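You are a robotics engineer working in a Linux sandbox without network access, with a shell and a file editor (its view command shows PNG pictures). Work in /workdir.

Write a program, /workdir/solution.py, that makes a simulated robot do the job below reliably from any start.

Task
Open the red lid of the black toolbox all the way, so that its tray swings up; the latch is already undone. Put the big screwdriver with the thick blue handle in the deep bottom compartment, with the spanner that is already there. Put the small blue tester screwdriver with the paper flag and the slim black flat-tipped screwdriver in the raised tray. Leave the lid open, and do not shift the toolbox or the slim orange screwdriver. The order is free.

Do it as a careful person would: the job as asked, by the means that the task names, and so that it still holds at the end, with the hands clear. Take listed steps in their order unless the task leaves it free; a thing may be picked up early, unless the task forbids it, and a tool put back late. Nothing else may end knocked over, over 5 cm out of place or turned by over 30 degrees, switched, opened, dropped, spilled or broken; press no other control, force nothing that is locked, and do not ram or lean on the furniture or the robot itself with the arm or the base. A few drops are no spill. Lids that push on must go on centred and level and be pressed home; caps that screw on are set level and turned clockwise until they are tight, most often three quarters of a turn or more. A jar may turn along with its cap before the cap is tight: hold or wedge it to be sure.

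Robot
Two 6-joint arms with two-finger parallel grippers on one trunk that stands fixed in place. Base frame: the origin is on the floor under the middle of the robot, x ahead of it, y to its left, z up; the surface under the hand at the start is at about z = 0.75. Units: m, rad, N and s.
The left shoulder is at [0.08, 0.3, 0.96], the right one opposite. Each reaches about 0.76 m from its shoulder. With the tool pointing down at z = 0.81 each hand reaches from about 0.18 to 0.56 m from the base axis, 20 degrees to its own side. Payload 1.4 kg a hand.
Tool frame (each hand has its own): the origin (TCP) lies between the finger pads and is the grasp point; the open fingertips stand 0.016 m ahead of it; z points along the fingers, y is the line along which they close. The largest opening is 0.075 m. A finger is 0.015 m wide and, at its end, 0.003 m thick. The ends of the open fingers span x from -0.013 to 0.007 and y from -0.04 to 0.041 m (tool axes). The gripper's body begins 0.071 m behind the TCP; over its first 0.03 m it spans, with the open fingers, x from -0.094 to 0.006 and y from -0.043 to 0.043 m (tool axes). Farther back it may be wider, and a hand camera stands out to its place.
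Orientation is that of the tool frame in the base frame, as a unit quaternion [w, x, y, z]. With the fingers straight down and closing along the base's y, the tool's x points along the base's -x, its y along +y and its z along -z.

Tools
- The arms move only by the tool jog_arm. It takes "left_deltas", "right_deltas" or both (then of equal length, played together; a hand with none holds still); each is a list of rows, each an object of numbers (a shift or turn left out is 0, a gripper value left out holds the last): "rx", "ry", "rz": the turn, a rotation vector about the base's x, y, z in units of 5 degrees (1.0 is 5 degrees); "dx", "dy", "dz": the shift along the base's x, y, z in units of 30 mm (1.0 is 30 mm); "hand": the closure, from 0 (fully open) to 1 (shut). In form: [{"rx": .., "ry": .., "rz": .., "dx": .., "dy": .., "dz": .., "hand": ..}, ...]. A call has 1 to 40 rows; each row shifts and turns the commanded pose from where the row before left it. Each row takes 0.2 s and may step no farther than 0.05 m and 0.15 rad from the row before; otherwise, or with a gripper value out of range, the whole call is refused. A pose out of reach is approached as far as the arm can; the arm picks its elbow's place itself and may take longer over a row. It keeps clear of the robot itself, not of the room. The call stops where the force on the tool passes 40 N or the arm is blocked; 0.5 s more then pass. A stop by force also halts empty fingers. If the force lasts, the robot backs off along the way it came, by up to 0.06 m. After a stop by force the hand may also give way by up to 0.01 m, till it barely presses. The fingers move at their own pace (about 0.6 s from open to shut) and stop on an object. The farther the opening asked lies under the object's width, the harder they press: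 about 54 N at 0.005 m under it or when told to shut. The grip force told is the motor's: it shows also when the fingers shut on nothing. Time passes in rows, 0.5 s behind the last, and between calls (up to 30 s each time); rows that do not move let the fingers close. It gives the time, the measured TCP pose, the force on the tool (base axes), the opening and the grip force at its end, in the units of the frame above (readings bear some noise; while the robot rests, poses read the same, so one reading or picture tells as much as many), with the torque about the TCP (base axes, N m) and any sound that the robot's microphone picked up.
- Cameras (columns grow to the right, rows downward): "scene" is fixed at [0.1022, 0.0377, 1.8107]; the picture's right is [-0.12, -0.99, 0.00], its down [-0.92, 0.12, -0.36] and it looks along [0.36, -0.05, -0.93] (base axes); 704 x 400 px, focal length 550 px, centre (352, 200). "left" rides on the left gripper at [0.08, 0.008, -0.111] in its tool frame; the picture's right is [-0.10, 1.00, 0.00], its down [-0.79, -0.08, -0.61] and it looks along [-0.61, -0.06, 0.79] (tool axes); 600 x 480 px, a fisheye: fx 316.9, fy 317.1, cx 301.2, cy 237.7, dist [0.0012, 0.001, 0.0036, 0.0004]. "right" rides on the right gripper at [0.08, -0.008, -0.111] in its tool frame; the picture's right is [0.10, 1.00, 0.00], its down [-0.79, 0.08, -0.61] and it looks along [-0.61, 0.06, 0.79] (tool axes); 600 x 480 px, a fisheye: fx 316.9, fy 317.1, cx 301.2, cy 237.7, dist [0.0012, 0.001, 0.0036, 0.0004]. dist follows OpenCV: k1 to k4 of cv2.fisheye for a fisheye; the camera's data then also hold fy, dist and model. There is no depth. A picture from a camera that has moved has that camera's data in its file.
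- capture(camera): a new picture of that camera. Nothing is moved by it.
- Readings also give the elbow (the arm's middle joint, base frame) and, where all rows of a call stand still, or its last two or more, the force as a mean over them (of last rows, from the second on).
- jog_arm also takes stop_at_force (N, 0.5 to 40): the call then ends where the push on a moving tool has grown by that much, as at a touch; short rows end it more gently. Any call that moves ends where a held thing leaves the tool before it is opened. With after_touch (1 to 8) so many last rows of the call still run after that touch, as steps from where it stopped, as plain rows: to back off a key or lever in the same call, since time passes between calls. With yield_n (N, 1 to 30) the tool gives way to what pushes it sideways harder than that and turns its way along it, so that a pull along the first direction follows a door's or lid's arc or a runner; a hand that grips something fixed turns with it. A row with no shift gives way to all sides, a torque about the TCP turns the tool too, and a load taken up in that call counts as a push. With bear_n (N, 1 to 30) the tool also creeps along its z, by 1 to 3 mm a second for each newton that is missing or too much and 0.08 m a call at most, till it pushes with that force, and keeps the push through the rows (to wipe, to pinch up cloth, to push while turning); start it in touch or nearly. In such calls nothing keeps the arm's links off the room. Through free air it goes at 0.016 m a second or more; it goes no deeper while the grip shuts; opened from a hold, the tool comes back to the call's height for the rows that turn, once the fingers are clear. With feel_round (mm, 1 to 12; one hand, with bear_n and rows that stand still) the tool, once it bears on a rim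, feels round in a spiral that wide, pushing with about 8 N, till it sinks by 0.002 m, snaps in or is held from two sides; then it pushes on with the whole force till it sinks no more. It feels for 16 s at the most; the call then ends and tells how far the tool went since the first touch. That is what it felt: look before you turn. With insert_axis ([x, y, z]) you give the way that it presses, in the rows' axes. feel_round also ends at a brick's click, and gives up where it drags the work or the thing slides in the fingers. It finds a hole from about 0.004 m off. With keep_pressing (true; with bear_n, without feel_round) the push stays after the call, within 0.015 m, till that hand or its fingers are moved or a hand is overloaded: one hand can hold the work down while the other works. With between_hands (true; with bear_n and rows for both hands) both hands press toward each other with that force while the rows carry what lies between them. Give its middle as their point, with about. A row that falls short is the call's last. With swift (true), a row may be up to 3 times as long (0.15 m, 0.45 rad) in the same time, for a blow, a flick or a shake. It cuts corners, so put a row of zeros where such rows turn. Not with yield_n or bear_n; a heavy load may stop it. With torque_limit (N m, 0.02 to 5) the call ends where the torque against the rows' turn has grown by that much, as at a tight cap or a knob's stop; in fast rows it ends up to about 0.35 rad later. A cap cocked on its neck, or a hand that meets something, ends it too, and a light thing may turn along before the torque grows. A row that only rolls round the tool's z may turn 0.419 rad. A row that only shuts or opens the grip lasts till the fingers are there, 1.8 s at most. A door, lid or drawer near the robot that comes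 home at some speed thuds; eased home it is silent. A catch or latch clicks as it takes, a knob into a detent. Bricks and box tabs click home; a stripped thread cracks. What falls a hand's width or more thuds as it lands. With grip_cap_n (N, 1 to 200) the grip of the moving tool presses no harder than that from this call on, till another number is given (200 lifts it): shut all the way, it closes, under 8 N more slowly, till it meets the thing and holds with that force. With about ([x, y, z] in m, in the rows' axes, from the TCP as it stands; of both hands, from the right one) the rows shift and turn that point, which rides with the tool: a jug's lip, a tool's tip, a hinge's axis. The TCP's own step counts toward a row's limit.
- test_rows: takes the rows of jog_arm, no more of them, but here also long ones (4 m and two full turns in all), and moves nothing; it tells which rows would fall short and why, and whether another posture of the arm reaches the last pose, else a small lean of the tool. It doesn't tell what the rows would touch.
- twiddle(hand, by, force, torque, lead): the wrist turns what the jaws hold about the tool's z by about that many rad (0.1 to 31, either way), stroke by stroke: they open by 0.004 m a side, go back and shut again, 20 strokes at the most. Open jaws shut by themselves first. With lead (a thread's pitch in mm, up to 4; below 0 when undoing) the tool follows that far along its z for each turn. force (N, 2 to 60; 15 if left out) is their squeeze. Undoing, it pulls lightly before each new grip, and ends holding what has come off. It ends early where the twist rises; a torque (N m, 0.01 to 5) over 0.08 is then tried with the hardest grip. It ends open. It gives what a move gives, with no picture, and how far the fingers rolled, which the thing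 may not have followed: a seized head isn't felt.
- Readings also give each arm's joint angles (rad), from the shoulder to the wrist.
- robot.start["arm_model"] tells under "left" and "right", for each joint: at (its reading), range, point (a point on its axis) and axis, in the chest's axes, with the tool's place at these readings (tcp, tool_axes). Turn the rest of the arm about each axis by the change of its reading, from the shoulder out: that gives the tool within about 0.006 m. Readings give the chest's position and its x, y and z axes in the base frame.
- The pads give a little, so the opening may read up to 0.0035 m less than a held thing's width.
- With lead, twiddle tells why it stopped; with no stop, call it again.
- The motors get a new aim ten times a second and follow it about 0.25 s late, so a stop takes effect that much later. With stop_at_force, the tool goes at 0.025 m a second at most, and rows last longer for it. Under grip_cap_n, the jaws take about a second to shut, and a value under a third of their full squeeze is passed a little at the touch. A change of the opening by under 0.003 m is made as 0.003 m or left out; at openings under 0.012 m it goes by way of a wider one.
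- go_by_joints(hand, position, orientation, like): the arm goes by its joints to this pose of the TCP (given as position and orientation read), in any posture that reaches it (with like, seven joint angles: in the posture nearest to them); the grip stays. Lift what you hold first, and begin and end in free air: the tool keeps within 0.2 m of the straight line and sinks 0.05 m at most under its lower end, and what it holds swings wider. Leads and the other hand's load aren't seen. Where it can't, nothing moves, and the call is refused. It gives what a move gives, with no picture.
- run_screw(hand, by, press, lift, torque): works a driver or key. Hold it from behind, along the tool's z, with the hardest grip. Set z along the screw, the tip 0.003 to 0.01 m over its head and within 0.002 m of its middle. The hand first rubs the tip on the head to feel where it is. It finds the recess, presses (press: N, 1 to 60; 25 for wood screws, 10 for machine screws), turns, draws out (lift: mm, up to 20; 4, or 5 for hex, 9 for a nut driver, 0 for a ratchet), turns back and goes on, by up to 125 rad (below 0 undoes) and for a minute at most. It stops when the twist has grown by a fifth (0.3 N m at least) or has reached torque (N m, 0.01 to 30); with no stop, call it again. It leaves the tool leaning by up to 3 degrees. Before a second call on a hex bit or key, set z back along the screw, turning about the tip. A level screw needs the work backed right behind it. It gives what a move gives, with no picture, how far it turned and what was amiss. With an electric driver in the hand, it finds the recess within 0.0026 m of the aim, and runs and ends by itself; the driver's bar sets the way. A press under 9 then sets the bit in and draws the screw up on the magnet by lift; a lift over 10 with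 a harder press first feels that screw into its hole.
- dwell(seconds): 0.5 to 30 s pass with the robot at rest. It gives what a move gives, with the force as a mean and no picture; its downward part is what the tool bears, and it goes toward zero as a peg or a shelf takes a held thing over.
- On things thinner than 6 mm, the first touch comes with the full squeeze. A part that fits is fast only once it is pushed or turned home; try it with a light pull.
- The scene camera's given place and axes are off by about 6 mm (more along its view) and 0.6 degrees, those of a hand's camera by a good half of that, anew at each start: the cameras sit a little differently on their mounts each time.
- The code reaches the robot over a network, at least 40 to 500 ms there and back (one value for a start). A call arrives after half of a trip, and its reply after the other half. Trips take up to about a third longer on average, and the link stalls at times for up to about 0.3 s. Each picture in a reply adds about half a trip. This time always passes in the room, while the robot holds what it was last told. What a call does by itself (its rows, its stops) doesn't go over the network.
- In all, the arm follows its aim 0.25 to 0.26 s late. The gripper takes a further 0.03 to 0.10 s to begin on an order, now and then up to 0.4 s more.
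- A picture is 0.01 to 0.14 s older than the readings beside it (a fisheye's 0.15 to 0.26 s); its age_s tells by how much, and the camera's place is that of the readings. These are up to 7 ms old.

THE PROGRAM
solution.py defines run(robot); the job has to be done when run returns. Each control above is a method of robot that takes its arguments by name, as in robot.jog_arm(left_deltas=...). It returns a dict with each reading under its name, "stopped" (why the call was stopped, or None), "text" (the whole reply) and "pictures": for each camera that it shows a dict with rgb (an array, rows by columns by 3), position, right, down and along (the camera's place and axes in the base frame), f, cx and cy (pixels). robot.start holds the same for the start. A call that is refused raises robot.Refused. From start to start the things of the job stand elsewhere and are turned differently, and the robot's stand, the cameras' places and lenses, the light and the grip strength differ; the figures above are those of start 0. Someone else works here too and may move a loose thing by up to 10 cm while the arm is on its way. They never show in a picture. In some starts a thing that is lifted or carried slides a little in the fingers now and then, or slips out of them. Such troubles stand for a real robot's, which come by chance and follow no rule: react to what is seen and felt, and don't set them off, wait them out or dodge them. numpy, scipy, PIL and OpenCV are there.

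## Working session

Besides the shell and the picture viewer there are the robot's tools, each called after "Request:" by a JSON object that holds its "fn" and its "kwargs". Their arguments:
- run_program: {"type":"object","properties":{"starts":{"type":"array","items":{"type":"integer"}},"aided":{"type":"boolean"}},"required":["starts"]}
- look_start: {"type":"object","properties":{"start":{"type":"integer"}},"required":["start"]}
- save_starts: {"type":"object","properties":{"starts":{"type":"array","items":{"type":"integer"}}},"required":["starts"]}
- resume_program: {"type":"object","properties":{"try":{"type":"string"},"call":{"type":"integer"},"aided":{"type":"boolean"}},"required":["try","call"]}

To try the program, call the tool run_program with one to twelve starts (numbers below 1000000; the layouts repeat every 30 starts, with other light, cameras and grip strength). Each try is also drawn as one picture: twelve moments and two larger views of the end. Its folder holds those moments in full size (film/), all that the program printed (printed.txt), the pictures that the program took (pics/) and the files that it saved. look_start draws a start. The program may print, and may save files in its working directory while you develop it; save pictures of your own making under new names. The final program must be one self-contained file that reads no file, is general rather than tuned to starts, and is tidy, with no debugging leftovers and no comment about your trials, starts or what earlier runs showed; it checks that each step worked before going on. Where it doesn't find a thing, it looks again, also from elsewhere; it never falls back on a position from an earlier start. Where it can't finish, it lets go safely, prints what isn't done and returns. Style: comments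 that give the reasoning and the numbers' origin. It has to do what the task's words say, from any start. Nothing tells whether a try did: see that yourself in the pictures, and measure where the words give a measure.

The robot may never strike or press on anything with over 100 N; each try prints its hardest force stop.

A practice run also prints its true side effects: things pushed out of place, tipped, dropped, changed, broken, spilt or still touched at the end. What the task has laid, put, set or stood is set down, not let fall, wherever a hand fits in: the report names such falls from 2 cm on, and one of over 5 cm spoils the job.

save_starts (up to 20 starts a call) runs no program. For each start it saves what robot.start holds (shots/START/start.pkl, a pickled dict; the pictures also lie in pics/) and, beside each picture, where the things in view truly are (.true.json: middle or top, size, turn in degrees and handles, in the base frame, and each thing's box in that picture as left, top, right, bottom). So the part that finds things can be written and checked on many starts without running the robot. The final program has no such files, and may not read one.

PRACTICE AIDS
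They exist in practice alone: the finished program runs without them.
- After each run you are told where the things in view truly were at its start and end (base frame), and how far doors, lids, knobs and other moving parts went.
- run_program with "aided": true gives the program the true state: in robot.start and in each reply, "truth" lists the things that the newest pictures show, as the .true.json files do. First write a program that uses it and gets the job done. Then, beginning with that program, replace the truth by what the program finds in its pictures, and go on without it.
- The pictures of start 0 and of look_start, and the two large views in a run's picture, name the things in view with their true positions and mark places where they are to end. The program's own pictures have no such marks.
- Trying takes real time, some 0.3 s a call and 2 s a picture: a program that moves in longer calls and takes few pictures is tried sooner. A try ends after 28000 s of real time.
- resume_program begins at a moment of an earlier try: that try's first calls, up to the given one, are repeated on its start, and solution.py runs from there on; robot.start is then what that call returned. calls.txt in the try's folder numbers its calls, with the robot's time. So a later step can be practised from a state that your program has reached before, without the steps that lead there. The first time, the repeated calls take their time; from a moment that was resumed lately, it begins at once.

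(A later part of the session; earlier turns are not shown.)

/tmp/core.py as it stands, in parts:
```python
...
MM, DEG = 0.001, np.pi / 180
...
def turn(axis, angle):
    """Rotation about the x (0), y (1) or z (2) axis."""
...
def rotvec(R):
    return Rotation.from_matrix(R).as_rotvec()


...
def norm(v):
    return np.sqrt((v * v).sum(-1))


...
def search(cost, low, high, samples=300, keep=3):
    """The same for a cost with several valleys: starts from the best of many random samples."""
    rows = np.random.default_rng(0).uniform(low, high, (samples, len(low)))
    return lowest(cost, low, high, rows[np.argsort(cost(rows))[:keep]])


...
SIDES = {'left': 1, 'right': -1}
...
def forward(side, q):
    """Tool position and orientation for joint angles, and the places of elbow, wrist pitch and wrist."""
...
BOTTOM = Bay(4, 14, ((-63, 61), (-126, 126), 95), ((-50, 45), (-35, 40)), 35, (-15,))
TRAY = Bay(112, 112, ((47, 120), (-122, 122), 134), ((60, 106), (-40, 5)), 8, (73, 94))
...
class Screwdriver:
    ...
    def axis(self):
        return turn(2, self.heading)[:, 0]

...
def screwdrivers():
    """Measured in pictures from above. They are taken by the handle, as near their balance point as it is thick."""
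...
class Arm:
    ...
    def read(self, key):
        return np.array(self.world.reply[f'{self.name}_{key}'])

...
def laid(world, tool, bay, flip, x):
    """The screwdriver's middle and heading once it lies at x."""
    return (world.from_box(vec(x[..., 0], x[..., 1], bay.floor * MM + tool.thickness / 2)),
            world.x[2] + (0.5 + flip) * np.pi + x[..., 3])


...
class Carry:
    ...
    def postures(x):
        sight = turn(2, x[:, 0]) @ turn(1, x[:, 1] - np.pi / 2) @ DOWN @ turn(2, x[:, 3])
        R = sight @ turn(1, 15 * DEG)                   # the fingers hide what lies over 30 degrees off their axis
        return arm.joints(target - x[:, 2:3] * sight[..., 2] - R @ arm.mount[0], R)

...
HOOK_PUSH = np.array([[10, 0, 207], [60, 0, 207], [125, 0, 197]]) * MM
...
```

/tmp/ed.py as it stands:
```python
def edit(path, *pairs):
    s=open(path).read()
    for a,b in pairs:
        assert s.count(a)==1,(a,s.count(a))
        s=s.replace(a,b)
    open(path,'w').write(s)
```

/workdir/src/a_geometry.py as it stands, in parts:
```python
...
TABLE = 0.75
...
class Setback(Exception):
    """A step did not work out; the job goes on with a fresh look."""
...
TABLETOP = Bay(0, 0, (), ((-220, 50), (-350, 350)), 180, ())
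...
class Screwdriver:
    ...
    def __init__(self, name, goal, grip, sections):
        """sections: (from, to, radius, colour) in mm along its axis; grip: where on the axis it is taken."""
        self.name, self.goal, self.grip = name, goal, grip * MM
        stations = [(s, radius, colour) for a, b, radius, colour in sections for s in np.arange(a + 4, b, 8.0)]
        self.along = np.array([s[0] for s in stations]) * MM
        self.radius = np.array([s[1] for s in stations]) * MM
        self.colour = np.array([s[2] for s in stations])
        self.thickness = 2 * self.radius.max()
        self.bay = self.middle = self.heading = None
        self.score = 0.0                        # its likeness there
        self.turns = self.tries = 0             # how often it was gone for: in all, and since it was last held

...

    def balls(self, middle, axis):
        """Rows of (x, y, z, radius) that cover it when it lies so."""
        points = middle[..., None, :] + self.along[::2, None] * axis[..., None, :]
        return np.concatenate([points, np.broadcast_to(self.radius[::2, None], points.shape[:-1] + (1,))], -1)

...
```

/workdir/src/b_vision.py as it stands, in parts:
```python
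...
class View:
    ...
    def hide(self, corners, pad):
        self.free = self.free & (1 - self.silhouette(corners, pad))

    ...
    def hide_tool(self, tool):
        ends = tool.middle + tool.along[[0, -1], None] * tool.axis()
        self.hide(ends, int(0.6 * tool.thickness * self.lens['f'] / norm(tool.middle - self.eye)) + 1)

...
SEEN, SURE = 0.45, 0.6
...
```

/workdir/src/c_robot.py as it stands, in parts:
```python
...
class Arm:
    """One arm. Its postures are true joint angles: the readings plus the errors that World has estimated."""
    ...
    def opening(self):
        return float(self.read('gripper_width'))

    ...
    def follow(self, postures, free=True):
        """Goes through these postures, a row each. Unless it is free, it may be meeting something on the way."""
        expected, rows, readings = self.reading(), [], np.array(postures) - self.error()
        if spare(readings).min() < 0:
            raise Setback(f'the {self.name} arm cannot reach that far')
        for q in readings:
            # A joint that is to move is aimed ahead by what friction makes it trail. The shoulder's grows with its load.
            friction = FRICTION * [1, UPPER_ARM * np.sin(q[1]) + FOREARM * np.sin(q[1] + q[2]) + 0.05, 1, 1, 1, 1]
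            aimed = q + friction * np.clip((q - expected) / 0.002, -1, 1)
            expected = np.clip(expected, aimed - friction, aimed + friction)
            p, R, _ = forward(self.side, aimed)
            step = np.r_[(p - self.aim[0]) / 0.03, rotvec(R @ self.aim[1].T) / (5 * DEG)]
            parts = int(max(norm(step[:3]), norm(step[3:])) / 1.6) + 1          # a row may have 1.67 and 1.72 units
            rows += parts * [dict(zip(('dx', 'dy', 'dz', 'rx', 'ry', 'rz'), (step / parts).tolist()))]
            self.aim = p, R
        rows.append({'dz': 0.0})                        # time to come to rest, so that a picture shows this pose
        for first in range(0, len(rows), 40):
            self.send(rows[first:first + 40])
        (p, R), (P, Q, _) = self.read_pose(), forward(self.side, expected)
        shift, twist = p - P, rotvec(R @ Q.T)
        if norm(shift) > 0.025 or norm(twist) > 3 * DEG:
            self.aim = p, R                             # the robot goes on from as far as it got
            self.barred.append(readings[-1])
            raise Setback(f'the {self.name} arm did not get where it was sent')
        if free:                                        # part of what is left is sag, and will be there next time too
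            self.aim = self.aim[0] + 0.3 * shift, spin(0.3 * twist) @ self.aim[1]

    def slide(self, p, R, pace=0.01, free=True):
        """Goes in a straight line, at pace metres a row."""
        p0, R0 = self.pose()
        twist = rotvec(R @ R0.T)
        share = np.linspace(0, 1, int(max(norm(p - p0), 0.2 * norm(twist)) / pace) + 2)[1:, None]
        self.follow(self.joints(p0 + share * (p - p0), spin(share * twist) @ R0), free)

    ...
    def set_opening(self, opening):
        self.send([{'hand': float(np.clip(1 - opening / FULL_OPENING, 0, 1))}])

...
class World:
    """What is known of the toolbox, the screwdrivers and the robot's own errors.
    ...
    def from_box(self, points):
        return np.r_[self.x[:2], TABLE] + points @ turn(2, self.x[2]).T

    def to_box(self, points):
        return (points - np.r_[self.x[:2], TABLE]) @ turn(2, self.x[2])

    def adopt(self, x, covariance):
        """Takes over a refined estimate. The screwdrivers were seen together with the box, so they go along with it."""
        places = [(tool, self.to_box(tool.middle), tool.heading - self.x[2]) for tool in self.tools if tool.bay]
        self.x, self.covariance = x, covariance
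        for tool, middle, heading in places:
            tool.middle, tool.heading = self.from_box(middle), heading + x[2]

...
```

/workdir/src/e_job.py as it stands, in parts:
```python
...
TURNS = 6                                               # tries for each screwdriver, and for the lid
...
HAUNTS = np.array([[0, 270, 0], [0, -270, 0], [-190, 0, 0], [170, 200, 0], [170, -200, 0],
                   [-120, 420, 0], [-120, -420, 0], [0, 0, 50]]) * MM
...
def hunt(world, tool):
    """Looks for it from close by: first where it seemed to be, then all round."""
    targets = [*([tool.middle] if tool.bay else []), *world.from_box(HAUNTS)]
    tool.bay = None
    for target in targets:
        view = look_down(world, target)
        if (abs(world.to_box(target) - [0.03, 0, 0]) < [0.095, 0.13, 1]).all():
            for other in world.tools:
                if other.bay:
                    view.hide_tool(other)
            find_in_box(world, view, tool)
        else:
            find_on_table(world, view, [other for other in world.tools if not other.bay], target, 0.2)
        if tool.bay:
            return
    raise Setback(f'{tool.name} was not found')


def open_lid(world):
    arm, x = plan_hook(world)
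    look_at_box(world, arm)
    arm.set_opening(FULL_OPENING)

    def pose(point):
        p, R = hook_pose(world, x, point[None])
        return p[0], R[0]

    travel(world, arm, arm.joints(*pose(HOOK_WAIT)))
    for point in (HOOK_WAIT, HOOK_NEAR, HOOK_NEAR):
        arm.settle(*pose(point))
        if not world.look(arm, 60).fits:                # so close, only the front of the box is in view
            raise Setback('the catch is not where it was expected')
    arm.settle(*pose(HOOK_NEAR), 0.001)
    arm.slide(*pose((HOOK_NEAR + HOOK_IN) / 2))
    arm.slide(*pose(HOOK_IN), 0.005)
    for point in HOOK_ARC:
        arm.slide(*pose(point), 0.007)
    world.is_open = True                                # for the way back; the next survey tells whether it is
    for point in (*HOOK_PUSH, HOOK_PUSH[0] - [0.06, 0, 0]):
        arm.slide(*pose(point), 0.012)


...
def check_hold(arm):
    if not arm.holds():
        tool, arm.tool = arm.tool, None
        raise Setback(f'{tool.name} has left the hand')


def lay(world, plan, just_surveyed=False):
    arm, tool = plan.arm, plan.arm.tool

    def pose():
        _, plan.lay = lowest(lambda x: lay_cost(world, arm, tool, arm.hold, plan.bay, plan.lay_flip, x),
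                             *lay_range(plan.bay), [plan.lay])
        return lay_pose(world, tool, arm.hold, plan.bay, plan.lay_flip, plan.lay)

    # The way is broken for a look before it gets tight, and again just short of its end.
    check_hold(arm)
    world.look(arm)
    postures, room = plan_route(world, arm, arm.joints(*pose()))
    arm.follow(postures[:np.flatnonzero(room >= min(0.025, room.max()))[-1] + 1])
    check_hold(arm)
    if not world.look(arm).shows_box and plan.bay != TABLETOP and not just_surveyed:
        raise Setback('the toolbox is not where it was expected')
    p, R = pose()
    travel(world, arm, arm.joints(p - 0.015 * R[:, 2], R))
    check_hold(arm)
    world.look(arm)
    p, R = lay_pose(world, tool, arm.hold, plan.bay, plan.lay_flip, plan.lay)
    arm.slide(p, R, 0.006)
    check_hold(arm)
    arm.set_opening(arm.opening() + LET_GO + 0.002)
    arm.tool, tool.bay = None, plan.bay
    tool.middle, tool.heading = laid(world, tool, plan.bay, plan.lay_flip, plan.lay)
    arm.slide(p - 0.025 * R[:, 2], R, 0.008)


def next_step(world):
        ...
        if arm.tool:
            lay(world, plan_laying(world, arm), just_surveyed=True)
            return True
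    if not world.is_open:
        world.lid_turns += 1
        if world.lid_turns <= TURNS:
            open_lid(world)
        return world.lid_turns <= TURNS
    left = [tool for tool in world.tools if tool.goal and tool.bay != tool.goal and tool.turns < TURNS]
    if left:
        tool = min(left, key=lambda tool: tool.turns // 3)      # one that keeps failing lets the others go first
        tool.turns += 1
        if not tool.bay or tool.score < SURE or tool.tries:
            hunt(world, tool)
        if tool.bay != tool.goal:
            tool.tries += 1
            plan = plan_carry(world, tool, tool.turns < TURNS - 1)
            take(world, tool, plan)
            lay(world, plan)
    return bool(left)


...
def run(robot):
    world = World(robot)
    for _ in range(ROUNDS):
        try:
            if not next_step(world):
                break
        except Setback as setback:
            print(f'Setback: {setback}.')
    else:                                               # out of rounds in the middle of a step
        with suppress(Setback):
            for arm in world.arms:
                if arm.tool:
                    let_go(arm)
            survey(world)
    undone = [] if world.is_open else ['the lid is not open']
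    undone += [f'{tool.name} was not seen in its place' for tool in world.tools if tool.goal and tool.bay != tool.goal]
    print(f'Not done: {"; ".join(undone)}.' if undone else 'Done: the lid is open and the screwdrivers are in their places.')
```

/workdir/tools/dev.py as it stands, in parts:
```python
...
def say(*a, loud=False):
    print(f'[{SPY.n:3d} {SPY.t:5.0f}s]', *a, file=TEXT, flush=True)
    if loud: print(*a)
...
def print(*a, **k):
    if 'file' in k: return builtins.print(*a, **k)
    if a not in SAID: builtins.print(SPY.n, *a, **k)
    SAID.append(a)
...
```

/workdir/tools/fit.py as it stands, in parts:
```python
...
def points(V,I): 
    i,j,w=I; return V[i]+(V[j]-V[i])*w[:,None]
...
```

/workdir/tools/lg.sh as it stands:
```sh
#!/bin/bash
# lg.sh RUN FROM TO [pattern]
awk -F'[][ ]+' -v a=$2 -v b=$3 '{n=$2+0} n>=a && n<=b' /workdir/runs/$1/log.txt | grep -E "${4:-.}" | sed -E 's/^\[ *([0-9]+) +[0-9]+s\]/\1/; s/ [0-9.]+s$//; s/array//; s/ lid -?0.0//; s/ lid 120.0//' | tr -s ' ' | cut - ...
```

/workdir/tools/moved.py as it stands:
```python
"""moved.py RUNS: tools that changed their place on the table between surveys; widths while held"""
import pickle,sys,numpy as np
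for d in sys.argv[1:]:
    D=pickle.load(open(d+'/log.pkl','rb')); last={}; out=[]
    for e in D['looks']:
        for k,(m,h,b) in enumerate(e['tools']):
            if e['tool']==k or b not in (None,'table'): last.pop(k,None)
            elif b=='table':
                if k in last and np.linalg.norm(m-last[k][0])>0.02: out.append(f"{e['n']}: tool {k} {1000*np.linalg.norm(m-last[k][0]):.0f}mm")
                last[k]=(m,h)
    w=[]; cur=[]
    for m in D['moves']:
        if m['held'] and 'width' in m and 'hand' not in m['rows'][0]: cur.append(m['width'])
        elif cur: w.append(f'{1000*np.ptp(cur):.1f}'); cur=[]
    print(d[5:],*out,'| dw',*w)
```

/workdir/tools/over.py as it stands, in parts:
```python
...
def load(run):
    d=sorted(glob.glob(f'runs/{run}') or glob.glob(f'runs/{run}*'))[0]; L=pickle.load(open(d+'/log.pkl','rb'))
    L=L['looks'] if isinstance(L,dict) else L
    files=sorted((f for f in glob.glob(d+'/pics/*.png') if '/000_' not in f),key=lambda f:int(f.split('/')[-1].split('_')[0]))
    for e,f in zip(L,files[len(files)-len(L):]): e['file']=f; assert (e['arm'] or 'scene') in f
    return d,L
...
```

Request:
{"fn": "run_program", "kwargs": {"starts": [268853,778820,376951,834820,724985,883388,776839,684704]}}

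```text
start 268853: the program ran to its end; ended at 436 s after 183 calls; force stops 0; side effects: none; picture: runs/028_start268853/film.png
truly, at the start (base frame, m): toolbox lid middle [0.649, -0.1, 0.871], turned to -0.0 degrees (shut 0.0, open 120.0); big cross-head screwdriver middle [0.531, 0.264, 0.76], turned -86.0 degrees; mains tester screwdriver middle [0.635, -0.371, 0.756], turned -78.0 degrees; toolbox tray inside top [0.656, -0.125, 0.834], turned -90.0 degrees; slim flat screwdriver middle [0.539, 0.145, 0.755], turned -169.0 degrees; tester flag label middle [0.619, -0.393, 0.754], turned to 4.0 degrees (shut 0.0, open 170.0); toolbox latch middle [0.572, -0.1, 0.81], turned to 160.0 degrees (shut 0.0, open 160.0); toolbox middle [0.646, -0.1, 0.797], turned -90.0 degrees; toolbox handle middle [0.678, -0.1, 0.88], turned to -0.0 degrees (shut 0.0, open 90.0); slim cross-head screwdriver middle [0.718, -0.5, 0.755], turned 0.0 degrees
truly, at the end (base frame, m): toolbox lid middle [0.784, -0.1, 0.897], turned to 120.0 degrees (shut 0.0, open 120.0); big cross-head screwdriver middle [0.652, -0.118, 0.775], turned 87.0 degrees; toolbox bottom top [0.638, -0.1, 0.754], turned -90.0 degrees; mains tester screwdriver middle [0.739, -0.127, 0.868], turned 94.0 degrees; toolbox tray inside top [0.731, -0.125, 0.862], turned -90.0 degrees; slim flat screwdriver middle [0.757, -0.115, 0.867], turned 93.0 degrees
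truly, parts that move: toolbox lid turns from 0 (shut) to 120 (open) degrees: -0 at the start, -0 to 120 on the way, 120 at the end; tester flag label turns from 0 (shut) to 170 (open) degrees: 4 at the start, 3.9 to 4.1 on the way, 3.9 at the end; toolbox latch turns from 0 (shut) to 160 (open) degrees: 160 at the start, 160 to 160 on the way, 160 at the end; toolbox handle turns from 0 (shut) to 90 (open) degrees: -0 at the start, -0 to -0 on the way, 0 at the end; left tray link turns from 0 (shut) to 120 (open) degrees: 120 at the start, 120 to 120 on the way, 120 at the end; toolbox tray turns from 0 (shut) to 120 (open) degrees: 120 at the start, 120 to 120 on the way, 120 at the end; right tray link turns from 0 (shut) to 120 (open) degrees: 120 at the start, 120 to 120 on the way, 120 at the end
183 Done: the lid is open and the screwdrivers are in their places.
183 END cpu 69

start 778820: the program ran to its end; ended at 220 s after 115 calls; force stops 0; side effects: none; picture: runs/028_start778820/film.png
truly, at the start (base frame, m): toolbox lid middle [0.489, -0.203, 0.871], turned to -0.0 degrees (shut 0.0, open 120.0); big cross-head screwdriver middle [0.474, 0.152, 0.76], turned 175.0 degrees; mains tester screwdriver middle [0.554, -0.426, 0.756], turned 19.0 degrees; toolbox tray inside top [0.496, -0.228, 0.834], turned -90.0 degrees; slim flat screwdriver middle [0.505, 0.087, 0.755], turned 176.0 degrees; toolbox latch middle [0.412, -0.203, 0.81], turned to 160.0 degrees (shut 0.0, open 160.0); toolbox handle middle [0.518, -0.203, 0.88], turned to -0.0 degrees (shut 0.0, open 90.0); toolbox middle [0.486, -0.203, 0.797], turned -90.0 degrees; tester flag label middle [0.578, -0.439, 0.754], turned to 4.0 degrees (shut 0.0, open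 170.0); slim cross-head screwdriver middle [0.558, -0.603, 0.755], turned 0.0 degrees; right cable port cover middle [0.75, -0.399, 0.738], turned -90.0 degrees
truly, at the end (base frame, m): toolbox lid middle [0.624, -0.203, 0.897], turned to 120.0 degrees (shut 0.0, open 120.0); big cross-head screwdriver middle [0.46, -0.209, 0.763], turned 82.0 degrees; toolbox bottom top [0.478, -0.203, 0.754], turned -90.0 degrees; mains tester screwdriver middle [0.579, -0.232, 0.868], turned -91.0 degrees; toolbox tray inside top [0.571, -0.228, 0.862], turned -90.0 degrees; slim flat screwdriver middle [0.556, -0.23, 0.867], turned -79.0 degrees; steel parts dish middle [0.33, 0.99, 0.762], turned -90.0 degrees
truly, parts that move: toolbox lid turns from 0 (shut) to 120 (open) degrees: -0 at the start, -0 to 120 on the way, 120 at the end; toolbox latch turns from 0 (shut) to 160 (open) degrees: 160 at the start, 160 to 160 on the way, 160 at the end; toolbox handle turns from 0 (shut) to 90 (open) degrees: -0 at the start, -0 to -0 on the way, 0 at the end; tester flag label turns from 0 (shut) to 170 (open) degrees: 4 at the start, -30.8 to 4 on the way, -30.8 at the end; toolbox tray turns from 0 (shut) to 120 (open) degrees: 120 at the start, 120 to 120 on the way, 120 at the end; left tray link turns from 0 (shut) to 120 (open) degrees: 120 at the start, 120 to 120 on the way, 120 at the end; right tray link turns from 0 (shut) to 120 (open) degrees: 120 at the start, 120 to 120 on the way, 120 at the end
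115 Done: the lid is open and the screwdrivers are in their places.
115 END cpu 33

start 376951: the program ran to its end; ended at 237 s after 110 calls; force stops 0; side effects: none; picture: runs/028_start376951/film.png
truly, at the start (base frame, m): toolbox lid middle [0.416, -0.1, 0.871], turned to -0.0 degrees (shut 0.0, open 120.0); big cross-head screwdriver middle [0.327, 0.176, 0.76], turned -90.0 degrees; mains tester screwdriver middle [0.395, -0.35, 0.756], turned 0.0 degrees; toolbox tray inside top [0.423, -0.125, 0.834], turned -90.0 degrees; slim flat screwdriver middle [0.543, 0.21, 0.755], turned -88.0 degrees; tester flag label middle [0.413, -0.37, 0.754], turned to 4.0 degrees (shut 0.0, open 170.0); toolbox handle middle [0.445, -0.1, 0.88], turned to -0.0 degrees (shut 0.0, open 90.0); toolbox latch middle [0.339, -0.1, 0.81], turned to 160.0 degrees (shut 0.0, open 160.0); toolbox middle [0.413, -0.1, 0.797], turned -90.0 degrees; slim cross-head screwdriver middle [0.485, -0.5, 0.755], turned 0.0 degrees
truly, at the end (base frame, m): toolbox lid middle [0.551, -0.1, 0.897], turned to 120.0 degrees (shut 0.0, open 120.0); big cross-head screwdriver middle [0.398, -0.104, 0.768], turned -90.0 degrees; toolbox bottom top [0.405, -0.1, 0.754], turned -90.0 degrees; mains tester screwdriver middle [0.51, -0.123, 0.868], turned 87.0 degrees; toolbox tray inside top [0.498, -0.125, 0.862], turned -90.0 degrees; slim flat screwdriver middle [0.498, -0.108, 0.867], turned -97.0 degrees; slim cross-head screwdriver middle [0.485, -0.5, 0.755], turned 0.0 degrees
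truly, parts that move: toolbox lid turns from 0 (shut) to 120 (open) degrees: -0 at the start, -0 to 120 on the way, 120 at the end; tester flag label turns from 0 (shut) to 170 (open) degrees: 4 at the start, -55.1 to 4.1 on the way, -55.1 at the end; toolbox handle turns from 0 (shut) to 90 (open) degrees: -0 at the start, -0 to -0 on the way, 0 at the end; toolbox latch turns from 0 (shut) to 160 (open) degrees: 160 at the start, 160 to 160 on the way, 160 at the end; toolbox tray turns from 0 (shut) to 120 (open) degrees: 120 at the start, 120 to 120 on the way, 120 at the end; left tray link turns from 0 (shut) to 120 (open) degrees: 120 at the start, 120 to 120 on the way, 120 at the end; right tray link turns from 0 (shut) to 120 (open) degrees: 120 at the start, 120 to 120 on the way, 120 at the end
110 Done: the lid is open and the screwdrivers are in their places.
110 END cpu 34

start 834820: the program ran to its end; ended at 298 s after 124 calls; force stops 0; side effects: none; picture: runs/028_start834820/film.png
truly, at the start (base frame, m): toolbox lid middle [0.539, 0.044, 0.871], turned to -0.0 degrees (shut 0.0, open 120.0); big cross-head screwdriver middle [0.477, 0.302, 0.76], turned -43.0 degrees; mains tester screwdriver middle [0.584, -0.22, 0.756], turned -42.0 degrees; toolbox tray inside top [0.546, 0.019, 0.834], turned -90.0 degrees; slim flat screwdriver middle [0.613, 0.21, 0.755], turned 175.0 degrees; tester flag label middle [0.585, -0.247, 0.754], turned to 4.0 degrees (shut 0.0, open 170.0); slim cross-head screwdriver middle [0.608, -0.356, 0.755], turned 0.0 degrees; toolbox latch middle [0.462, 0.044, 0.81], turned to 160.0 degrees (shut 0.0, open 160.0); toolbox handle middle [0.568, 0.044, 0.88], turned to -0.0 degrees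 (shut 0.0, open 90.0); toolbox middle [0.536, 0.044, 0.797], turned -90.0 degrees; right cable port cover middle [0.8, -0.399, 0.738], turned -90.0 degrees
truly, at the end (base frame, m): toolbox lid middle [0.674, 0.044, 0.897], turned to 120.0 degrees (shut 0.0, open 120.0); big cross-head screwdriver middle [0.518, 0.052, 0.763], turned -94.0 degrees; toolbox bottom top [0.528, 0.044, 0.754], turned -90.0 degrees; mains tester screwdriver middle [0.633, 0.036, 0.868], turned 95.0 degrees; toolbox tray inside top [0.621, 0.019, 0.862], turned -90.0 degrees; slim flat screwdriver middle [0.619, 0.039, 0.867], turned 96.0 degrees
truly, parts that move: toolbox lid turns from 0 (shut) to 120 (open) degrees: -0 at the start, -0 to 120 on the way, 120 at the end; tester flag label turns from 0 (shut) to 170 (open) degrees: 4 at the start, 3.3 to 4.1 on the way, 3.3 at the end; toolbox latch turns from 0 (shut) to 160 (open) degrees: 160 at the start, 160 to 160 on the way, 160 at the end; toolbox handle turns from 0 (shut) to 90 (open) degrees: -0 at the start, -0 to -0 on the way, 0 at the end; toolbox tray turns from 0 (shut) to 120 (open) degrees: 120 at the start, 120 to 120 on the way, 120 at the end; left tray link turns from 0 (shut) to 120 (open) degrees: 120 at the start, 120 to 120 on the way, 120 at the end; right tray link turns from 0 (shut) to 120 (open) degrees: 120 at the start, 120 to 120 on the way, 120 at the end
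124 Done: the lid is open and the screwdrivers are in their places.
124 END cpu 40

start 724985: the program ran to its end; ended at 224 s after 111 calls; force stops 0; side effects: none; picture: runs/028_start724985/film.png
truly, at the start (base frame, m): toolbox lid middle [0.455, -0.05, 0.871], turned to -0.0 degrees (shut 0.0, open 120.0); big cross-head screwdriver middle [0.366, 0.226, 0.76], turned -90.0 degrees; mains tester screwdriver middle [0.539, -0.399, 0.756], turned 164.0 degrees; toolbox tray inside top [0.462, -0.075, 0.834], turned -90.0 degrees; slim flat screwdriver middle [0.576, 0.219, 0.755], turned -92.0 degrees; tester flag label middle [0.527, -0.374, 0.754], turned to 4.0 degrees (shut 0.0, open 170.0); slim cross-head screwdriver middle [0.524, -0.45, 0.755], turned 0.0 degrees; toolbox latch middle [0.378, -0.05, 0.81], turned to 160.0 degrees (shut 0.0, open 160.0); toolbox handle middle [0.484, -0.05, 0.88], turned to -0.0 degrees (shut 0.0, open 90.0); toolbox middle [0.452, -0.05, 0.797], turned -90.0 degrees; right cable port cover middle [0.8, -0.399, 0.738], turned -90.0 degrees
truly, at the end (base frame, m): toolbox lid middle [0.59, -0.05, 0.897], turned to 120.0 degrees (shut 0.0, open 120.0); big cross-head screwdriver middle [0.431, -0.05, 0.763], turned -91.0 degrees; toolbox bottom top [0.444, -0.05, 0.754], turned -90.0 degrees; mains tester screwdriver middle [0.534, -0.08, 0.868], turned -89.0 degrees; toolbox tray inside top [0.537, -0.075, 0.862], turned -90.0 degrees; slim flat screwdriver middle [0.553, -0.066, 0.867], turned -96.0 degrees
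truly, parts that move: toolbox lid turns from 0 (shut) to 120 (open) degrees: -0 at the start, -0 to 120 on the way, 120 at the end; tester flag label turns from 0 (shut) to 170 (open) degrees: 4 at the start, -71 to 4.1 on the way, -71 at the end; toolbox latch turns from 0 (shut) to 160 (open) degrees: 160 at the start, 160 to 160 on the way, 160 at the end; toolbox handle turns from 0 (shut) to 90 (open) degrees: -0 at the start, -0 to -0 on the way, 0 at the end; toolbox tray turns from 0 (shut) to 120 (open) degrees: 120 at the start, 120 to 120 on the way, 120 at the end; right tray link turns from 0 (shut) to 120 (open) degrees: 120 at the start, 120 to 120 on the way, 120 at the end; left tray link turns from 0 (shut) to 120 (open) degrees: 120 at the start, 120 to 120 on the way, 120 at the end
111 Done: the lid is open and the screwdrivers are in their places.
111 END cpu 35

start 883388: the program ran to its end; ended at 378 s after 169 calls; force stops 0; side effects: none; picture: runs/028_start883388/film.png
truly, at the start (base frame, m): toolbox lid middle [0.539, -0.037, 0.871], turned to -0.0 degrees (shut 0.0, open 120.0); big cross-head screwdriver middle [0.471, 0.254, 0.76], turned 156.0 degrees; mains tester screwdriver middle [0.628, -0.273, 0.756], turned 55.0 degrees; toolbox tray inside top [0.546, -0.062, 0.834], turned -90.0 degrees; slim flat screwdriver middle [0.551, 0.154, 0.755], turned -31.0 degrees; slim cross-head screwdriver middle [0.608, -0.437, 0.755], turned 0.0 degrees; toolbox latch middle [0.462, -0.037, 0.81], turned to 160.0 degrees (shut 0.0, open 160.0); tester flag label middle [0.655, -0.269, 0.754], turned to 4.0 degrees (shut 0.0, open 170.0); toolbox handle middle [0.568, -0.037, 0.88], turned to -0.0 degrees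 (shut 0.0, open 90.0); toolbox middle [0.536, -0.037, 0.797], turned -90.0 degrees; right cable port cover middle [0.8, -0.349, 0.738], turned -90.0 degrees
truly, at the end (base frame, m): toolbox lid middle [0.674, -0.037, 0.897], turned to 120.0 degrees (shut 0.0, open 120.0); big cross-head screwdriver middle [0.489, -0.036, 0.763], turned 95.0 degrees; toolbox bottom top [0.528, -0.037, 0.754], turned -90.0 degrees; mains tester screwdriver middle [0.619, -0.071, 0.868], turned 97.0 degrees; toolbox tray inside top [0.621, -0.062, 0.862], turned -90.0 degrees; slim flat screwdriver middle [0.638, -0.055, 0.867], turned -91.0 degrees
truly, parts that move: toolbox lid turns from 0 (shut) to 120 (open) degrees: -0 at the start, -0 to 120 on the way, 120 at the end; toolbox latch turns from 0 (shut) to 160 (open) degrees: 160 at the start, 160 to 160 on the way, 160 at the end; tester flag label turns from 0 (shut) to 170 (open) degrees: 4 at the start, -34.6 to 4.1 on the way, -34.6 at the end; toolbox handle turns from 0 (shut) to 90 (open) degrees: -0 at the start, -0 to -0 on the way, 0 at the end; left tray link turns from 0 (shut) to 120 (open) degrees: 120 at the start, 120 to 120 on the way, 120 at the end; toolbox tray turns from 0 (shut) to 120 (open) degrees: 120 at the start, 120 to 120 on the way, 120 at the end; right tray link turns from 0 (shut) to 120 (open) degrees: 120 at the start, 120 to 120 on the way, 120 at the end
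169 Done: the lid is open and the screwdrivers are in their places.
169 END cpu 57

start 776839: the program ran to its end; ended at 318 s after 160 calls; force stops 0; side effects: none; picture: runs/028_start776839/film.png
truly, at the start (base frame, m): toolbox lid middle [0.662, -0.05, 0.871], turned to -0.0 degrees (shut 0.0, open 120.0); big cross-head screwdriver middle [0.5, 0.157, 0.76], turned 121.0 degrees; mains tester screwdriver middle [0.569, -0.334, 0.756], turned 8.0 degrees; toolbox tray inside top [0.669, -0.075, 0.834], turned -90.0 degrees; slim flat screwdriver middle [0.639, 0.245, 0.755], turned -14.0 degrees; tester flag label middle [0.59, -0.352, 0.754], turned to 4.0 degrees (shut 0.0, open 170.0); toolbox latch middle [0.585, -0.05, 0.81], turned to 160.0 degrees (shut 0.0, open 160.0); toolbox middle [0.659, -0.05, 0.797], turned -90.0 degrees; slim cross-head screwdriver middle [0.731, -0.45, 0.755], turned 0.0 degrees; toolbox handle middle [0.691, -0.05, 0.88], turned to -0.0 degrees (shut 0.0, open 90.0)
truly, at the end (base frame, m): toolbox lid middle [0.798, -0.051, 0.897], turned to 120.0 degrees (shut 0.0, open 120.0); big cross-head screwdriver middle [0.663, -0.066, 0.774], turned 96.0 degrees; toolbox bottom top [0.652, -0.05, 0.754], turned -90.0 degrees; mains tester screwdriver middle [0.746, -0.076, 0.868], turned 103.0 degrees; toolbox tray inside top [0.745, -0.076, 0.862], turned -90.0 degrees; slim flat screwdriver middle [0.762, -0.083, 0.867], turned 100.0 degrees
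truly, parts that move: toolbox lid turns from 0 (shut) to 120 (open) degrees: -0 at the start, -0 to 120 on the way, 120 at the end; tester flag label turns from 0 (shut) to 170 (open) degrees: 4 at the start, -10 to 4.1 on the way, -10 at the end; toolbox latch turns from 0 (shut) to 160 (open) degrees: 160 at the start, 160 to 160 on the way, 160 at the end; toolbox handle turns from 0 (shut) to 90 (open) degrees: -0 at the start, -0 to 0.1 on the way, 0.1 at the end; left tray link turns from 0 (shut) to 120 (open) degrees: 120 at the start, 120 to 120 on the way, 120 at the end; toolbox tray turns from 0 (shut) to 120 (open) degrees: 120 at the start, 120 to 120 on the way, 120 at the end; right tray link turns from 0 (shut) to 120 (open) degrees: 120 at the start, 120 to 120 on the way, 120 at the end
160 Done: the lid is open and the screwdrivers are in their places.
160 END cpu 65

start 684704: the program ran to its end; ended at 245 s after 118 calls; force stops 0; side effects: none; picture: runs/028_start684704/film.png
truly, at the start (base frame, m): toolbox lid middle [0.539, 0.029, 0.871], turned to -0.0 degrees (shut 0.0, open 120.0); big cross-head screwdriver middle [0.516, 0.237, 0.76], turned 168.0 degrees; mains tester screwdriver middle [0.611, -0.263, 0.756], turned 41.0 degrees; toolbox tray inside top [0.546, 0.004, 0.834], turned -90.0 degrees; slim flat screwdriver middle [0.568, 0.35, 0.755], turned 117.0 degrees; slim cross-head screwdriver middle [0.608, -0.371, 0.755], turned 0.0 degrees; tester flag label middle [0.638, -0.267, 0.754], turned to 4.0 degrees (shut 0.0, open 170.0); toolbox latch middle [0.462, 0.029, 0.81], turned to 160.0 degrees (shut 0.0, open 160.0); toolbox handle middle [0.568, 0.029, 0.88], turned to -0.0 degrees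 (shut 0.0, open 90.0); toolbox middle [0.536, 0.029, 0.797], turned -90.0 degrees; right cable port cover middle [0.8, -0.399, 0.738], turned -90.0 degrees
truly, at the end (base frame, m): toolbox lid middle [0.674, 0.029, 0.897], turned to 120.0 degrees (shut 0.0, open 120.0); big cross-head screwdriver middle [0.523, 0.04, 0.766], turned 78.0 degrees; toolbox bottom top [0.528, 0.029, 0.754], turned -90.0 degrees; mains tester screwdriver middle [0.634, 0.006, 0.868], turned 91.0 degrees; toolbox tray inside top [0.621, 0.004, 0.862], turned -90.0 degrees; slim flat screwdriver middle [0.615, 0.018, 0.867], turned -95.0 degrees
truly, parts that move: toolbox lid turns from 0 (shut) to 120 (open) degrees: -0 at the start, -0 to 120 on the way, 120 at the end; tester flag label turns from 0 (shut) to 170 (open) degrees: 4 at the start, 3.3 to 4.1 on the way, 3.3 at the end; toolbox latch turns from 0 (shut) to 160 (open) degrees: 160 at the start, 160 to 160 on the way, 160 at the end; toolbox handle turns from 0 (shut) to 90 (open) degrees: -0 at the start, -0 to -0 on the way, 0 at the end; toolbox tray turns from 0 (shut) to 120 (open) degrees: 120 at the start, 120 to 120 on the way, 120 at the end; right tray link turns from 0 (shut) to 120 (open) degrees: 120 at the start, 120 to 120 on the way, 120 at the end; left tray link turns from 0 (shut) to 120 (open) degrees: 120 at the start, 120 to 120 on the way, 120 at the end
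118 Done: the lid is open and the screwdrivers are in their places.
118 END cpu 32
```

```bash
cd /workdir; W=170 tools/lg.sh 028_start883388 0 200 'PLAN|SETB|spot (left|right)|view cost|spot scene slim' | uniq; python tools/moved.py runs/028*
```

```text
9 spot scene slim black table 0.73 (([538. , 165.4, 755.2]), 330) 
9 view cost 0.0
35 spot scene slim black table 0.74 (([560.2, 152.8, 755.2]), 330) 
35 spot scene slim black table 0.74 (([560.3, 152.8, 755.2]), 330) 
35 PLAN the big blue screwdriver: left cost 11.8 flips 10 grasp [2.2 0.1 0. ] table [-219.4 158.5 7.7 17.6 3.1 -0. ]
38 spot left big blue s table 0.89 (([494.7, 250.1, 762.5]), 155) 
61 spot scene slim black table 0.75 (([560.4, 154.4, 755.2]), 330) 
61 PLAN the big blue screwdriver: right cost 6.4 flips 00 grasp [28.1 -4.6 0.2] bottom [-20.6 -9.3 12.1 10.5 5.4 -2.8]
61 view cost 0.0
66 spot right big blue s table 0.54 (([330.6, 107. , 762.5]), 104) 
68 spot right big blue s table 0.61 (([330.6, 116.9, 762.5]), 106) 
93 spot scene slim black table 0.75 (([553.3, 147.7, 755.2]), 329) 
93 view cost 0.6
93 view cost 8.6
95 spot left big blue s table 0.00 None 
95 view cost 18.2
95 view cost 0.5
98 spot right big blue s table 0.38 (([ 678.3, -259.3, 762.5]), 48) 
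98 view cost 0.2
98 view cost 0.1
100 spot right big blue s table 0.00 None 
100 view cost 6.6
100 view cost 22.8
103 spot left big blue s table 0.00 None 
103 view cost 33.1
103 view cost 6.1
106 spot right big blue s table 0.46 (([ 689.9, -179. , 762.5]), 186) 
106 view cost 0.2
106 view cost 16.8
109 spot left big blue s table 0.00 None 
109 view cost 27.4
109 view cost 0.1
112 spot right big blue s table 0.35 (([ 562.4, -302.9, 762.5]), 128) 
112 view cost 3.2
112 view cost 1.5
114 spot right big blue s bottom 0.79 (([500.9, -64.2, 766.5]), 92) 
116 spot scene slim black table 0.75 (([553.1, 148.6, 755.2]), 329) 
116 PLAN the slim black screwdriver: left cost 6.5 flips 01 grasp [32.5 -2.7 -2. ] tray [93.1 -4.4 12. 0.5 2.8 36.7]
119 spot left slim black table 0.79 (([552.2, 149.6, 755.2]), 328) 
142 spot scene slim black table 0.52 (([216.5, -49.8, 755.2]), 269) 
142 spot scene slim black table 0.52 (([216.5, -48.4, 755.2]), 269) 
142 spot scene slim black tray 0.97 (([648.8, -74.3, 867.2]), 89) 
142 PLAN the blue tester: right cost 5.3 flips 00 grasp [31.9 -4.2 0.8] tray [ 74.5 -29.1 11.1 5.5 2.3 -22.3]
145 spot right blue teste table 0.76 (([ 623. , -304.1, 757. ]), 54) 
147 spot right blue teste table 0.82 (([ 632.3, -294.1, 757. ]), 53) 
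028_start268853 | dw 0.0 0.2 0.0 0.2 0.1
028_start376951 | dw 0.0 0.0 0.0
028_start684704 | dw 0.0 0.3 0.0
028_start724985 | dw 0.0 0.0 0.0
028_start776839 | dw 0.0 0.3 0.0 0.0 0.0
028_start778820 | dw 0.0 0.0 0.0
028_start834820 77: tool 1 331mm | dw 0.2 0.0 0.0
028_start883388 | dw 0.0 0.3 0.0 0.3
```

```bash
cd /workdir; cat > /tmp/o5.py <<'EOF'
import pickle,glob
exec(open('/tmp/core.py').read())
np.set_printoptions(precision=0,suppress=True,linewidth=200)
other=[]
for d in sorted(glob.glob('runs/02[3-8]*/log.pkl')):
    D=pickle.load(open(d,'rb')); sc=[e['n'] for e in D['looks'] if e['arm'] is None]
    M=[m for m in D['moves'] if 'target' in m and 'after' in m]
    def dev(m):
        s=SIDES[m['arm']]; p,R,_=forward(s,m['after']); P,Q,_=forward(s,m['target']); return norm(p-P)/MM,norm(rotvec(R@Q.T))/DEG
    H=[m for m in M if sc[0]<m['n']<sc[1]][-14:-1]
    a=np.array([dev(m) for m in H]); k=a[:,1].argmax()
    b=[e['fits'][-1][0][:3] for e in D['looks'] if e['arm'] is None]
    print(d[9:-8],f'{H[0]["arm"][0]} {a[:,0].max():.0f}/{a[k,1]:.1f}@{k} {a[9,0]:.0f}',end=' | ')
    other+=[(round(dev(m)[1],1),round(dev(m)[0]),d[9:-8],m['n']) for m in M if m['n']>sc[1]]
print(); print(sorted(other)[-12:])
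EOF
python /tmp/o5.py
```

```text
start10 r 4/0.7@10 1 | start11 l 5/1.2@3 2 | start13 l 7/1.4@3 7 | start14 l 5/1.0@4 2 | start8 l 9/1.1@11 3 | start9 l 4/0.6@5 2 | start15 r 7/1.2@4 6 | start23 r 18/2.9@9 18 | start38 l 6/0.8@11 1 | start40 r 6/1.1@3 2 | start43 l 8/1.7@3 4 | start49 r 10/1.5@3 5 | start12 r 5/1.0@3 2 | start16 l 8/1.5@9 8 | start17 l 16/2.6@9 16 | start20 l 8/1.2@3 7 | start21 l 3/1.0@11 0 | start45 r 17/2.6@9 17 | start22 r 8/1.4@3 8 | start26 l 6/1.5@3 3 | start27 l 7/1.6@3 6 | start28 r 7/1.4@4 5 | start29 r 5/0.7@11 2 | start30 l 5/0.9@10 2 | start60 l 6/1.0@10 2 | start62 l 10/1.7@9 10 | start66 r 6/1.2@4 4 | start71 l 4/1.0@3 2 | start74 r 4/0.9@10 2 | start81 l 4/1.0@5 1 | start268853 r 6/1.0@3 2 | start376951 r 4/0.8@3 1 | start684704 r 4/0.9@3 2 | start724985 r 3/0.8@10 0 | start776839 r 9/1.5@9 8 | start778820 l 9/1.4@9 9 | start834820 r 5/1.0@3 1 | start883388 l 7/1.0@11 4 | 
[(np.float64(1.1), 7, 'start778820', 40), (np.float64(1.1), 11, 'start778820', 60), (np.float64(1.2), 4, 'start30', 59), (np.float64(1.2), 5, 'start43', 65), (np.float64(1.2), 6, 'start11', 84), (np.float64(1.2), 7, 'start776839', 103), (np.float64(1.3), 4, 'start40', 89), (np.float64(1.3), 5, 'start30', 62), (np.float64(1.3), 9, 'start49', 150), (np.float64(1.4), 7, 'start11', 105), (np.float64(1.5), 4, 'start14', 81), (np.float64(1.6), 11, 'start40', 34)]
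```

```bash
cd /workdir; cat > /tmp/e6.py <<'EOF'
exec(open('/tmp/ed.py').read())
edit('src/c_robot.py',
("""        if norm(shift) > 0.025 or norm(twist) > 3 * DEG:
""","""        if max(norm(shift) / 0.025, norm(twist) / (3 * DEG)) > (1 if free else 2):      # over twice the usual sag
"""))
edit('src/a_geometry.py',
("""        self.bay = self.middle = self.heading = None
""","""        self.bay = self.middle = self.heading = None
        self.left_at = None                     # where it last left a hand
"""))
edit('src/e_job.py',
("""    \"\"\"Looks for it from close by: first where it seemed to be, then all round.\"\"\"
    targets = [*([tool.middle] if tool.bay else []), *world.from_box(HAUNTS)]
    tool.bay = None
    for target in targets:
""","""    \"\"\"Looks for it from close by: where it seemed to be, where it left the hand, and then all round.\"\"\"
    clues = [place for place in (tool.middle if tool.bay else None, tool.left_at) if place is not None]
    tool.bay = None
    for target in (*clues, *world.from_box(HAUNTS)):
"""),
("""    for point in (*HOOK_PUSH, HOOK_PUSH[0] - [0.06, 0, 0]):
        arm.slide(*pose(point), 0.012)
""","""    for point in HOOK_PUSH:
        arm.slide(*pose(point), 0.012, free=False)
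    arm.slide(*pose(HOOK_PUSH[0] - [0.06, 0, 0]), 0.012)
"""),
("""        tool, arm.tool = arm.tool, None
        raise""","""        tool, arm.tool = arm.tool, None
        tool.left_at = np.r_[arm.pose()[0][:2], TABLE]
        raise"""),
("""    tool.middle, tool.heading = laid(world, tool, plan.bay, plan.lay_flip, plan.lay)
""","""    tool.middle, tool.heading = laid(world, tool, plan.bay, plan.lay_flip, plan.lay)
    tool.left_at = tool.middle
"""))
EOF
python /tmp/e6.py; tools/build.sh dev; awk 'length>120{print FILENAME":"FNR": "length}' src/*.py | wc -l; W=170 tools/lg.sh 027_start60 82 112 'PLAN|SETB|spot (left|right)|spot scene slim' | uniq; W=170 tools/lg.sh 027_start71 78 90 'PLAN|SETB|spot (left|right)|spot scene slim' | uniq
```

```text
19
83 spot scene slim black table 0.45 (([617.6, 111.9, 755.2]), 11) err [ 81.6 168.9 -11.8] -26.7
83 spot scene slim black tray 0.35 (([ 545.2, -121.5, 867.2]), 102) err [ 9.2 -64.5 100.2] 64.4
83 spot scene slim black bottom 0.69 (([491.7, -75. , 759.2]), 217) err [-44.3 -18. -7.8] 178.7
83 SETBACK no way was found to carry the slim black screwdriver
88 spot right slim black tray 0.43 (([575. , -74.2, 867.2]), 89) err [ 39. -17.2 100.2] 51.1
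88 spot right slim black bottom 0.50 (([459.6, -73.9, 759.2]), 90) err [-76.4 -16.9 -7.8] 52.2
91 spot left slim black table 0.43 (([598.3, 113.2, 755.2]), 13) err [ 62.3 170.2 -11.8] -24.9
94 spot right slim black table 0.46 (([ 508.8, -169.8, 755.2]), 354) err [ -27.2 -112.8 -11.8] -44.0
96 spot right slim black table 0.35 (([ 160.1, -199.6, 755.2]), 235) err [-375.9 -142.6 -11.8] -163.3
99 spot left slim black table 0.49 (([707.3, -32.3, 755.2]), 308) err [171.3 24.7 -11.8] -89.6
102 spot right slim black table 0.50 (([ 530.4, -171.1, 755.2]), 358) err [ -5.6 -114.1 -11.8] -39.8
105 spot left slim black table 0.22 (([596.6, 363.7, 755.2]), 303) err [ 60.6 420.7 -11.8] -94.8
108 spot right slim black table 0.32 (([ 420.4, -400. , 755.2]), 39) err [-115.6 -343. -11.8] 1.4
110 spot right slim black tray 0.42 (([621.7, 73.8, 867.2]), 211) err [ 85.7 130.8 100.2] 173.4
110 spot right slim black bottom 0.52 (([534.6, -89.7, 759.2]), 69) err [ -1.4 -32.7 -7.8] 31.4
110 SETBACK the slim black screwdriver was not found
112 spot scene slim black table 0.45 (([619.9, 118. , 755.2]), 11) err [ 83.9 175. -11.8] -27.4
112 PLAN the blue tester: right cost 4.8 flips 11 grasp [26.2 3.8 0.2] tray [ 90.2 -20. 10. -4.5 5. 24.4]
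78 SETBACK dropped on purpose
78 SETBACK the slim black screwdriver has left the hand
80 spot scene slim black table 0.53 (([441.5, -26.8, 755.2]), 86) err [-139.5 -84.8 -129.8] -102.2
80 spot scene slim black table 0.53 (([441.2, -26.6, 755.2]), 85) err [-139.8 -84.6 -129.8] -102.6
80 spot scene slim black tray 0.60 (([603. , 67.6, 867.2]), 201) err [ 22. 9.6 -17.8] 12.8
80 PLAN the blue tester: right cost 4.3 flips 10 grasp [ 5.5 -5.5 -1.3] tray [ 75.9 -36. 9.9 2. 2.6 -20.4]
85 spot right blue teste table 0.83 (([ 548.5, -357.7, 757. ]), 226) err [-0.5 1.3 1. ] 0.7
```

```bash
cd /workdir; cat > /tmp/o6.py <<'EOF'
import pickle,glob,re
exec(open('/tmp/core.py').read())
out=[]
for d in sorted(glob.glob('runs/02[2-8]*/log.txt')):
    box=None
    for l in open(d):
        m=re.search(r'fit scene open=True good (\d+) share ([\d.]+) box (err )?\[([^\]]*)\]',l)
        n=int(l[1:4])
        m=re.search(r'spot scene (\w+) .* (tray|bottom) ([\d.]+) \(array\(\[([^\]]*)\]\), (-?\d+)\)',l)
        if m and float(m[3])>=0.6:
            D=pickle.load(open(d[:-3]+'pkl','rb')); e=[e for e in D['looks'] if e['n']==n][0]; x=max(e['fits'],key=lambda f:f[1]*f[2])[0]
            t=screwdrivers()[{'big':0,'slim':1,'blue':2}[m[1]]]; t.middle=np.array(eval(m[4]))*MM; t.heading=int(m[5])*DEG
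            ends=(t.middle+t.along[[0,-1],None]*t.axis()-np.r_[x[:2],TABLE])@turn(2,x[2]); bay=TRAY if m[2]=='tray' else BOTTOM
            w=np.array(bay.walls[:2]); ex=np.maximum(w[:,0]-ends[:,:2]/MM,ends[:,:2]/MM-w[:,1]).max(0)
            out.append((round(ex.max()),np.round(ex),d[5:-8],n,m[1],m[2],m[3]))
out.sort(key=lambda o:o[0]); print(len(out),[o[0] for o in out])
for o in out[-10:]: print(*o)
EOF
python /tmp/o6.py
```

```text
126 [-45, -43, -43, -40, -39, -38, -37, -37, -37, -36, -36, -35, -35, -35, -35, -35, -34, -34, -34, -34, -33, -33, -33, -33, -32, -32, -31, -31, -30, -30, -29, -29, -29, -29, -29, -29, -28, -28, -28, -28, -28, -28, -28, -28, -27, -27, -27, -27, -26, -26, -26, -26, -26, -26, -26, -25, -25, -25, -25, -25, -24, -24, -24, -24, -23, -23, -23, -23, -23, -22, -22, -22, -22, -22, -21, -21, -21, -20, -20, -20, -20, -20, -20, -20, -20, -19, -19, -19, -19, -19, -19, -19, -19, -19, -18, -18, -18, -18, -18, -17, -17, -17, -17, -16, -15, -15, -15, -14, -13, -12, -11, -11, -10, -10, -9, -9, -9, -9, -8, -6, -6, -4, 15, 20, 28, 44]
-9 [-11.  -9.] 025_start45 110 blue tray 0.85
-9 [ -9. -29.] 028_start776839 135 slim tray 0.95
-8 [ -8. -29.] 023_start8 61 big bottom 0.74
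-6 [-23.  -6.] 022_start31 56 big bottom 0.75
-6 [ -6. -34.] 023_start14 85 slim tray 0.90
-4 [ -4. -37.] 024_start49 131 slim tray 0.76
15 [ 15. -46.] 027_start60 83 slim bottom 0.69
20 [-31.  20.] 027_start66 137 blue tray 0.95
28 [28. 15.] 027_start71 80 slim tray 0.60
44 [-30.  44.] 023_start14 112 blue tray 0.76
```

```bash
cd /workdir; cat > /tmp/e7.py <<'EOF'
exec(open('/tmp/ed.py').read())
edit('src/c_robot.py',
("""    def adopt(self, x, covariance):
""","""    def is_stowed(self, tool):
        \"\"\"Whether it lies where it belongs, with neither end out over a wall by more than the 8 mm that a view may err.\"\"\"
        if tool.bay != tool.goal:
            return False
        ends, walls = self.to_box(tool.ends())[:, :2], np.transpose(tool.goal.walls[:2]) * MM
        return bool(((ends > walls[0] - 0.008) & (ends < walls[1] + 0.008)).all())

    def adopt(self, x, covariance):
"""))
edit('src/a_geometry.py',
("""    def balls(self, middle, axis):
""","""    def ends(self):
        return self.middle + self.along[[0, -1], None] * self.axis()

    def balls(self, middle, axis):
"""))
edit('src/b_vision.py',
("""        ends = tool.middle + tool.along[[0, -1], None] * tool.axis()
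        self.hide(ends, int(""","""        self.hide(tool.ends(), int("""))
edit('src/e_job.py',
("if tool.goal and tool.bay != tool.goal and tool.turns < TURNS]","if tool.goal and not world.is_stowed(tool) and tool.turns < TURNS]"),
("""        if not tool.bay or tool.score < SURE or tool.tries:
            hunt(world, tool)
        if tool.bay != tool.goal:
""","""        if tool.bay != TABLETOP or tool.score < SURE or tool.tries:
            hunt(world, tool)
        if not world.is_stowed(tool):
"""),
("for tool in world.tools if tool.goal and tool.bay != tool.goal]","for tool in world.tools if tool.goal and not world.is_stowed(tool)]"))
EOF
python /tmp/e7.py; cat > tools/fault.py <<'EOF'
# ---- fault injection for practice, chosen by the box's place
_follow = Arm.follow
FAULT = dict(count=0, done=False)
def mode():
    y = SPY.truth['toolbox lid']['centre'][1] if 'mode' not in FAULT else 0
    return FAULT.setdefault('mode', MODES.get(round(y, 3)))
MODES = {-0.16: 'drop', -0.05: 'drop', 0.0: 'blind', 0.029: 'hook', -0.033: 'stuck', 0.011: 'moved'}
def follow(arm, postures, free=True):
    if 'rng' not in FAULT:
        FAULT['rng'] = rng = np.random.default_rng(int(SPY.start['pictures']['scene']['rgb'].sum()))
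        FAULT['which'], FAULT['share'] = rng.integers(3), rng.uniform(0.1, 1)
    if mode() == 'drop' and arm.tool and not FAULT['done'] and len(postures) > 6 and arm.tool is arm.world.tools[FAULT['which']]:
        FAULT['done'] = True
        _follow(arm, postures[:max(1, int(len(postures) * FAULT['share']))], free)
        say('FAULT', arm.tool.name, round(FAULT['share'], 2), arm.world.to_box(arm.pose()[0]) / MM, loud=True)
        arm.set_opening(arm.opening() + 0.012); arm.set_opening(0)
        raise Setback('dropped on purpose')
    if mode() == 'stuck' and arm.tool is arm.world.tools[2] and len(postures) > 6 and FAULT['count'] < 400:
        FAULT['count'] += 1
        raise Setback('stuck on purpose')
    return _follow(arm, postures, free)
Arm.follow = follow
_recognise = World.recognise_box
def recognise_box(world, view):
    if mode() == 'blind' and view.arm is None and FAULT['count'] < 2:
        FAULT['count'] += 1
        return False
    return _recognise(world, view)
World.recognise_box = recognise_box
_hook = hook_pose
def hook_pose(world, x, points):
    short = mode() == 'hook' and world.lid_turns == 1 and len(points) == 1 and points[0, 0] < 0
    return _hook(world, x, points - short * np.array([0.014, 0, 0]))
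_lay = lay
def lay(world, plan, **k):
    if mode() == 'moved' and not FAULT['done']:
        FAULT['done'] = True
        world.x[:2] += [0.04, 0.05]
    return _lay(world, plan, **k)
_take = take
def take(world, tool, plan):
    if mode() == 'moved' and tool.turns == 1 and tool is not world.tools[0]:
        tool.middle = tool.middle + [[0, 0, 0], [-0.02, 0.02, 0], [0.05, -0.05, 0]][world.tools.index(tool)]
    return _take(world, tool, plan)
EOF
tools/build.sh dev fault
```

```text
(no output)
```

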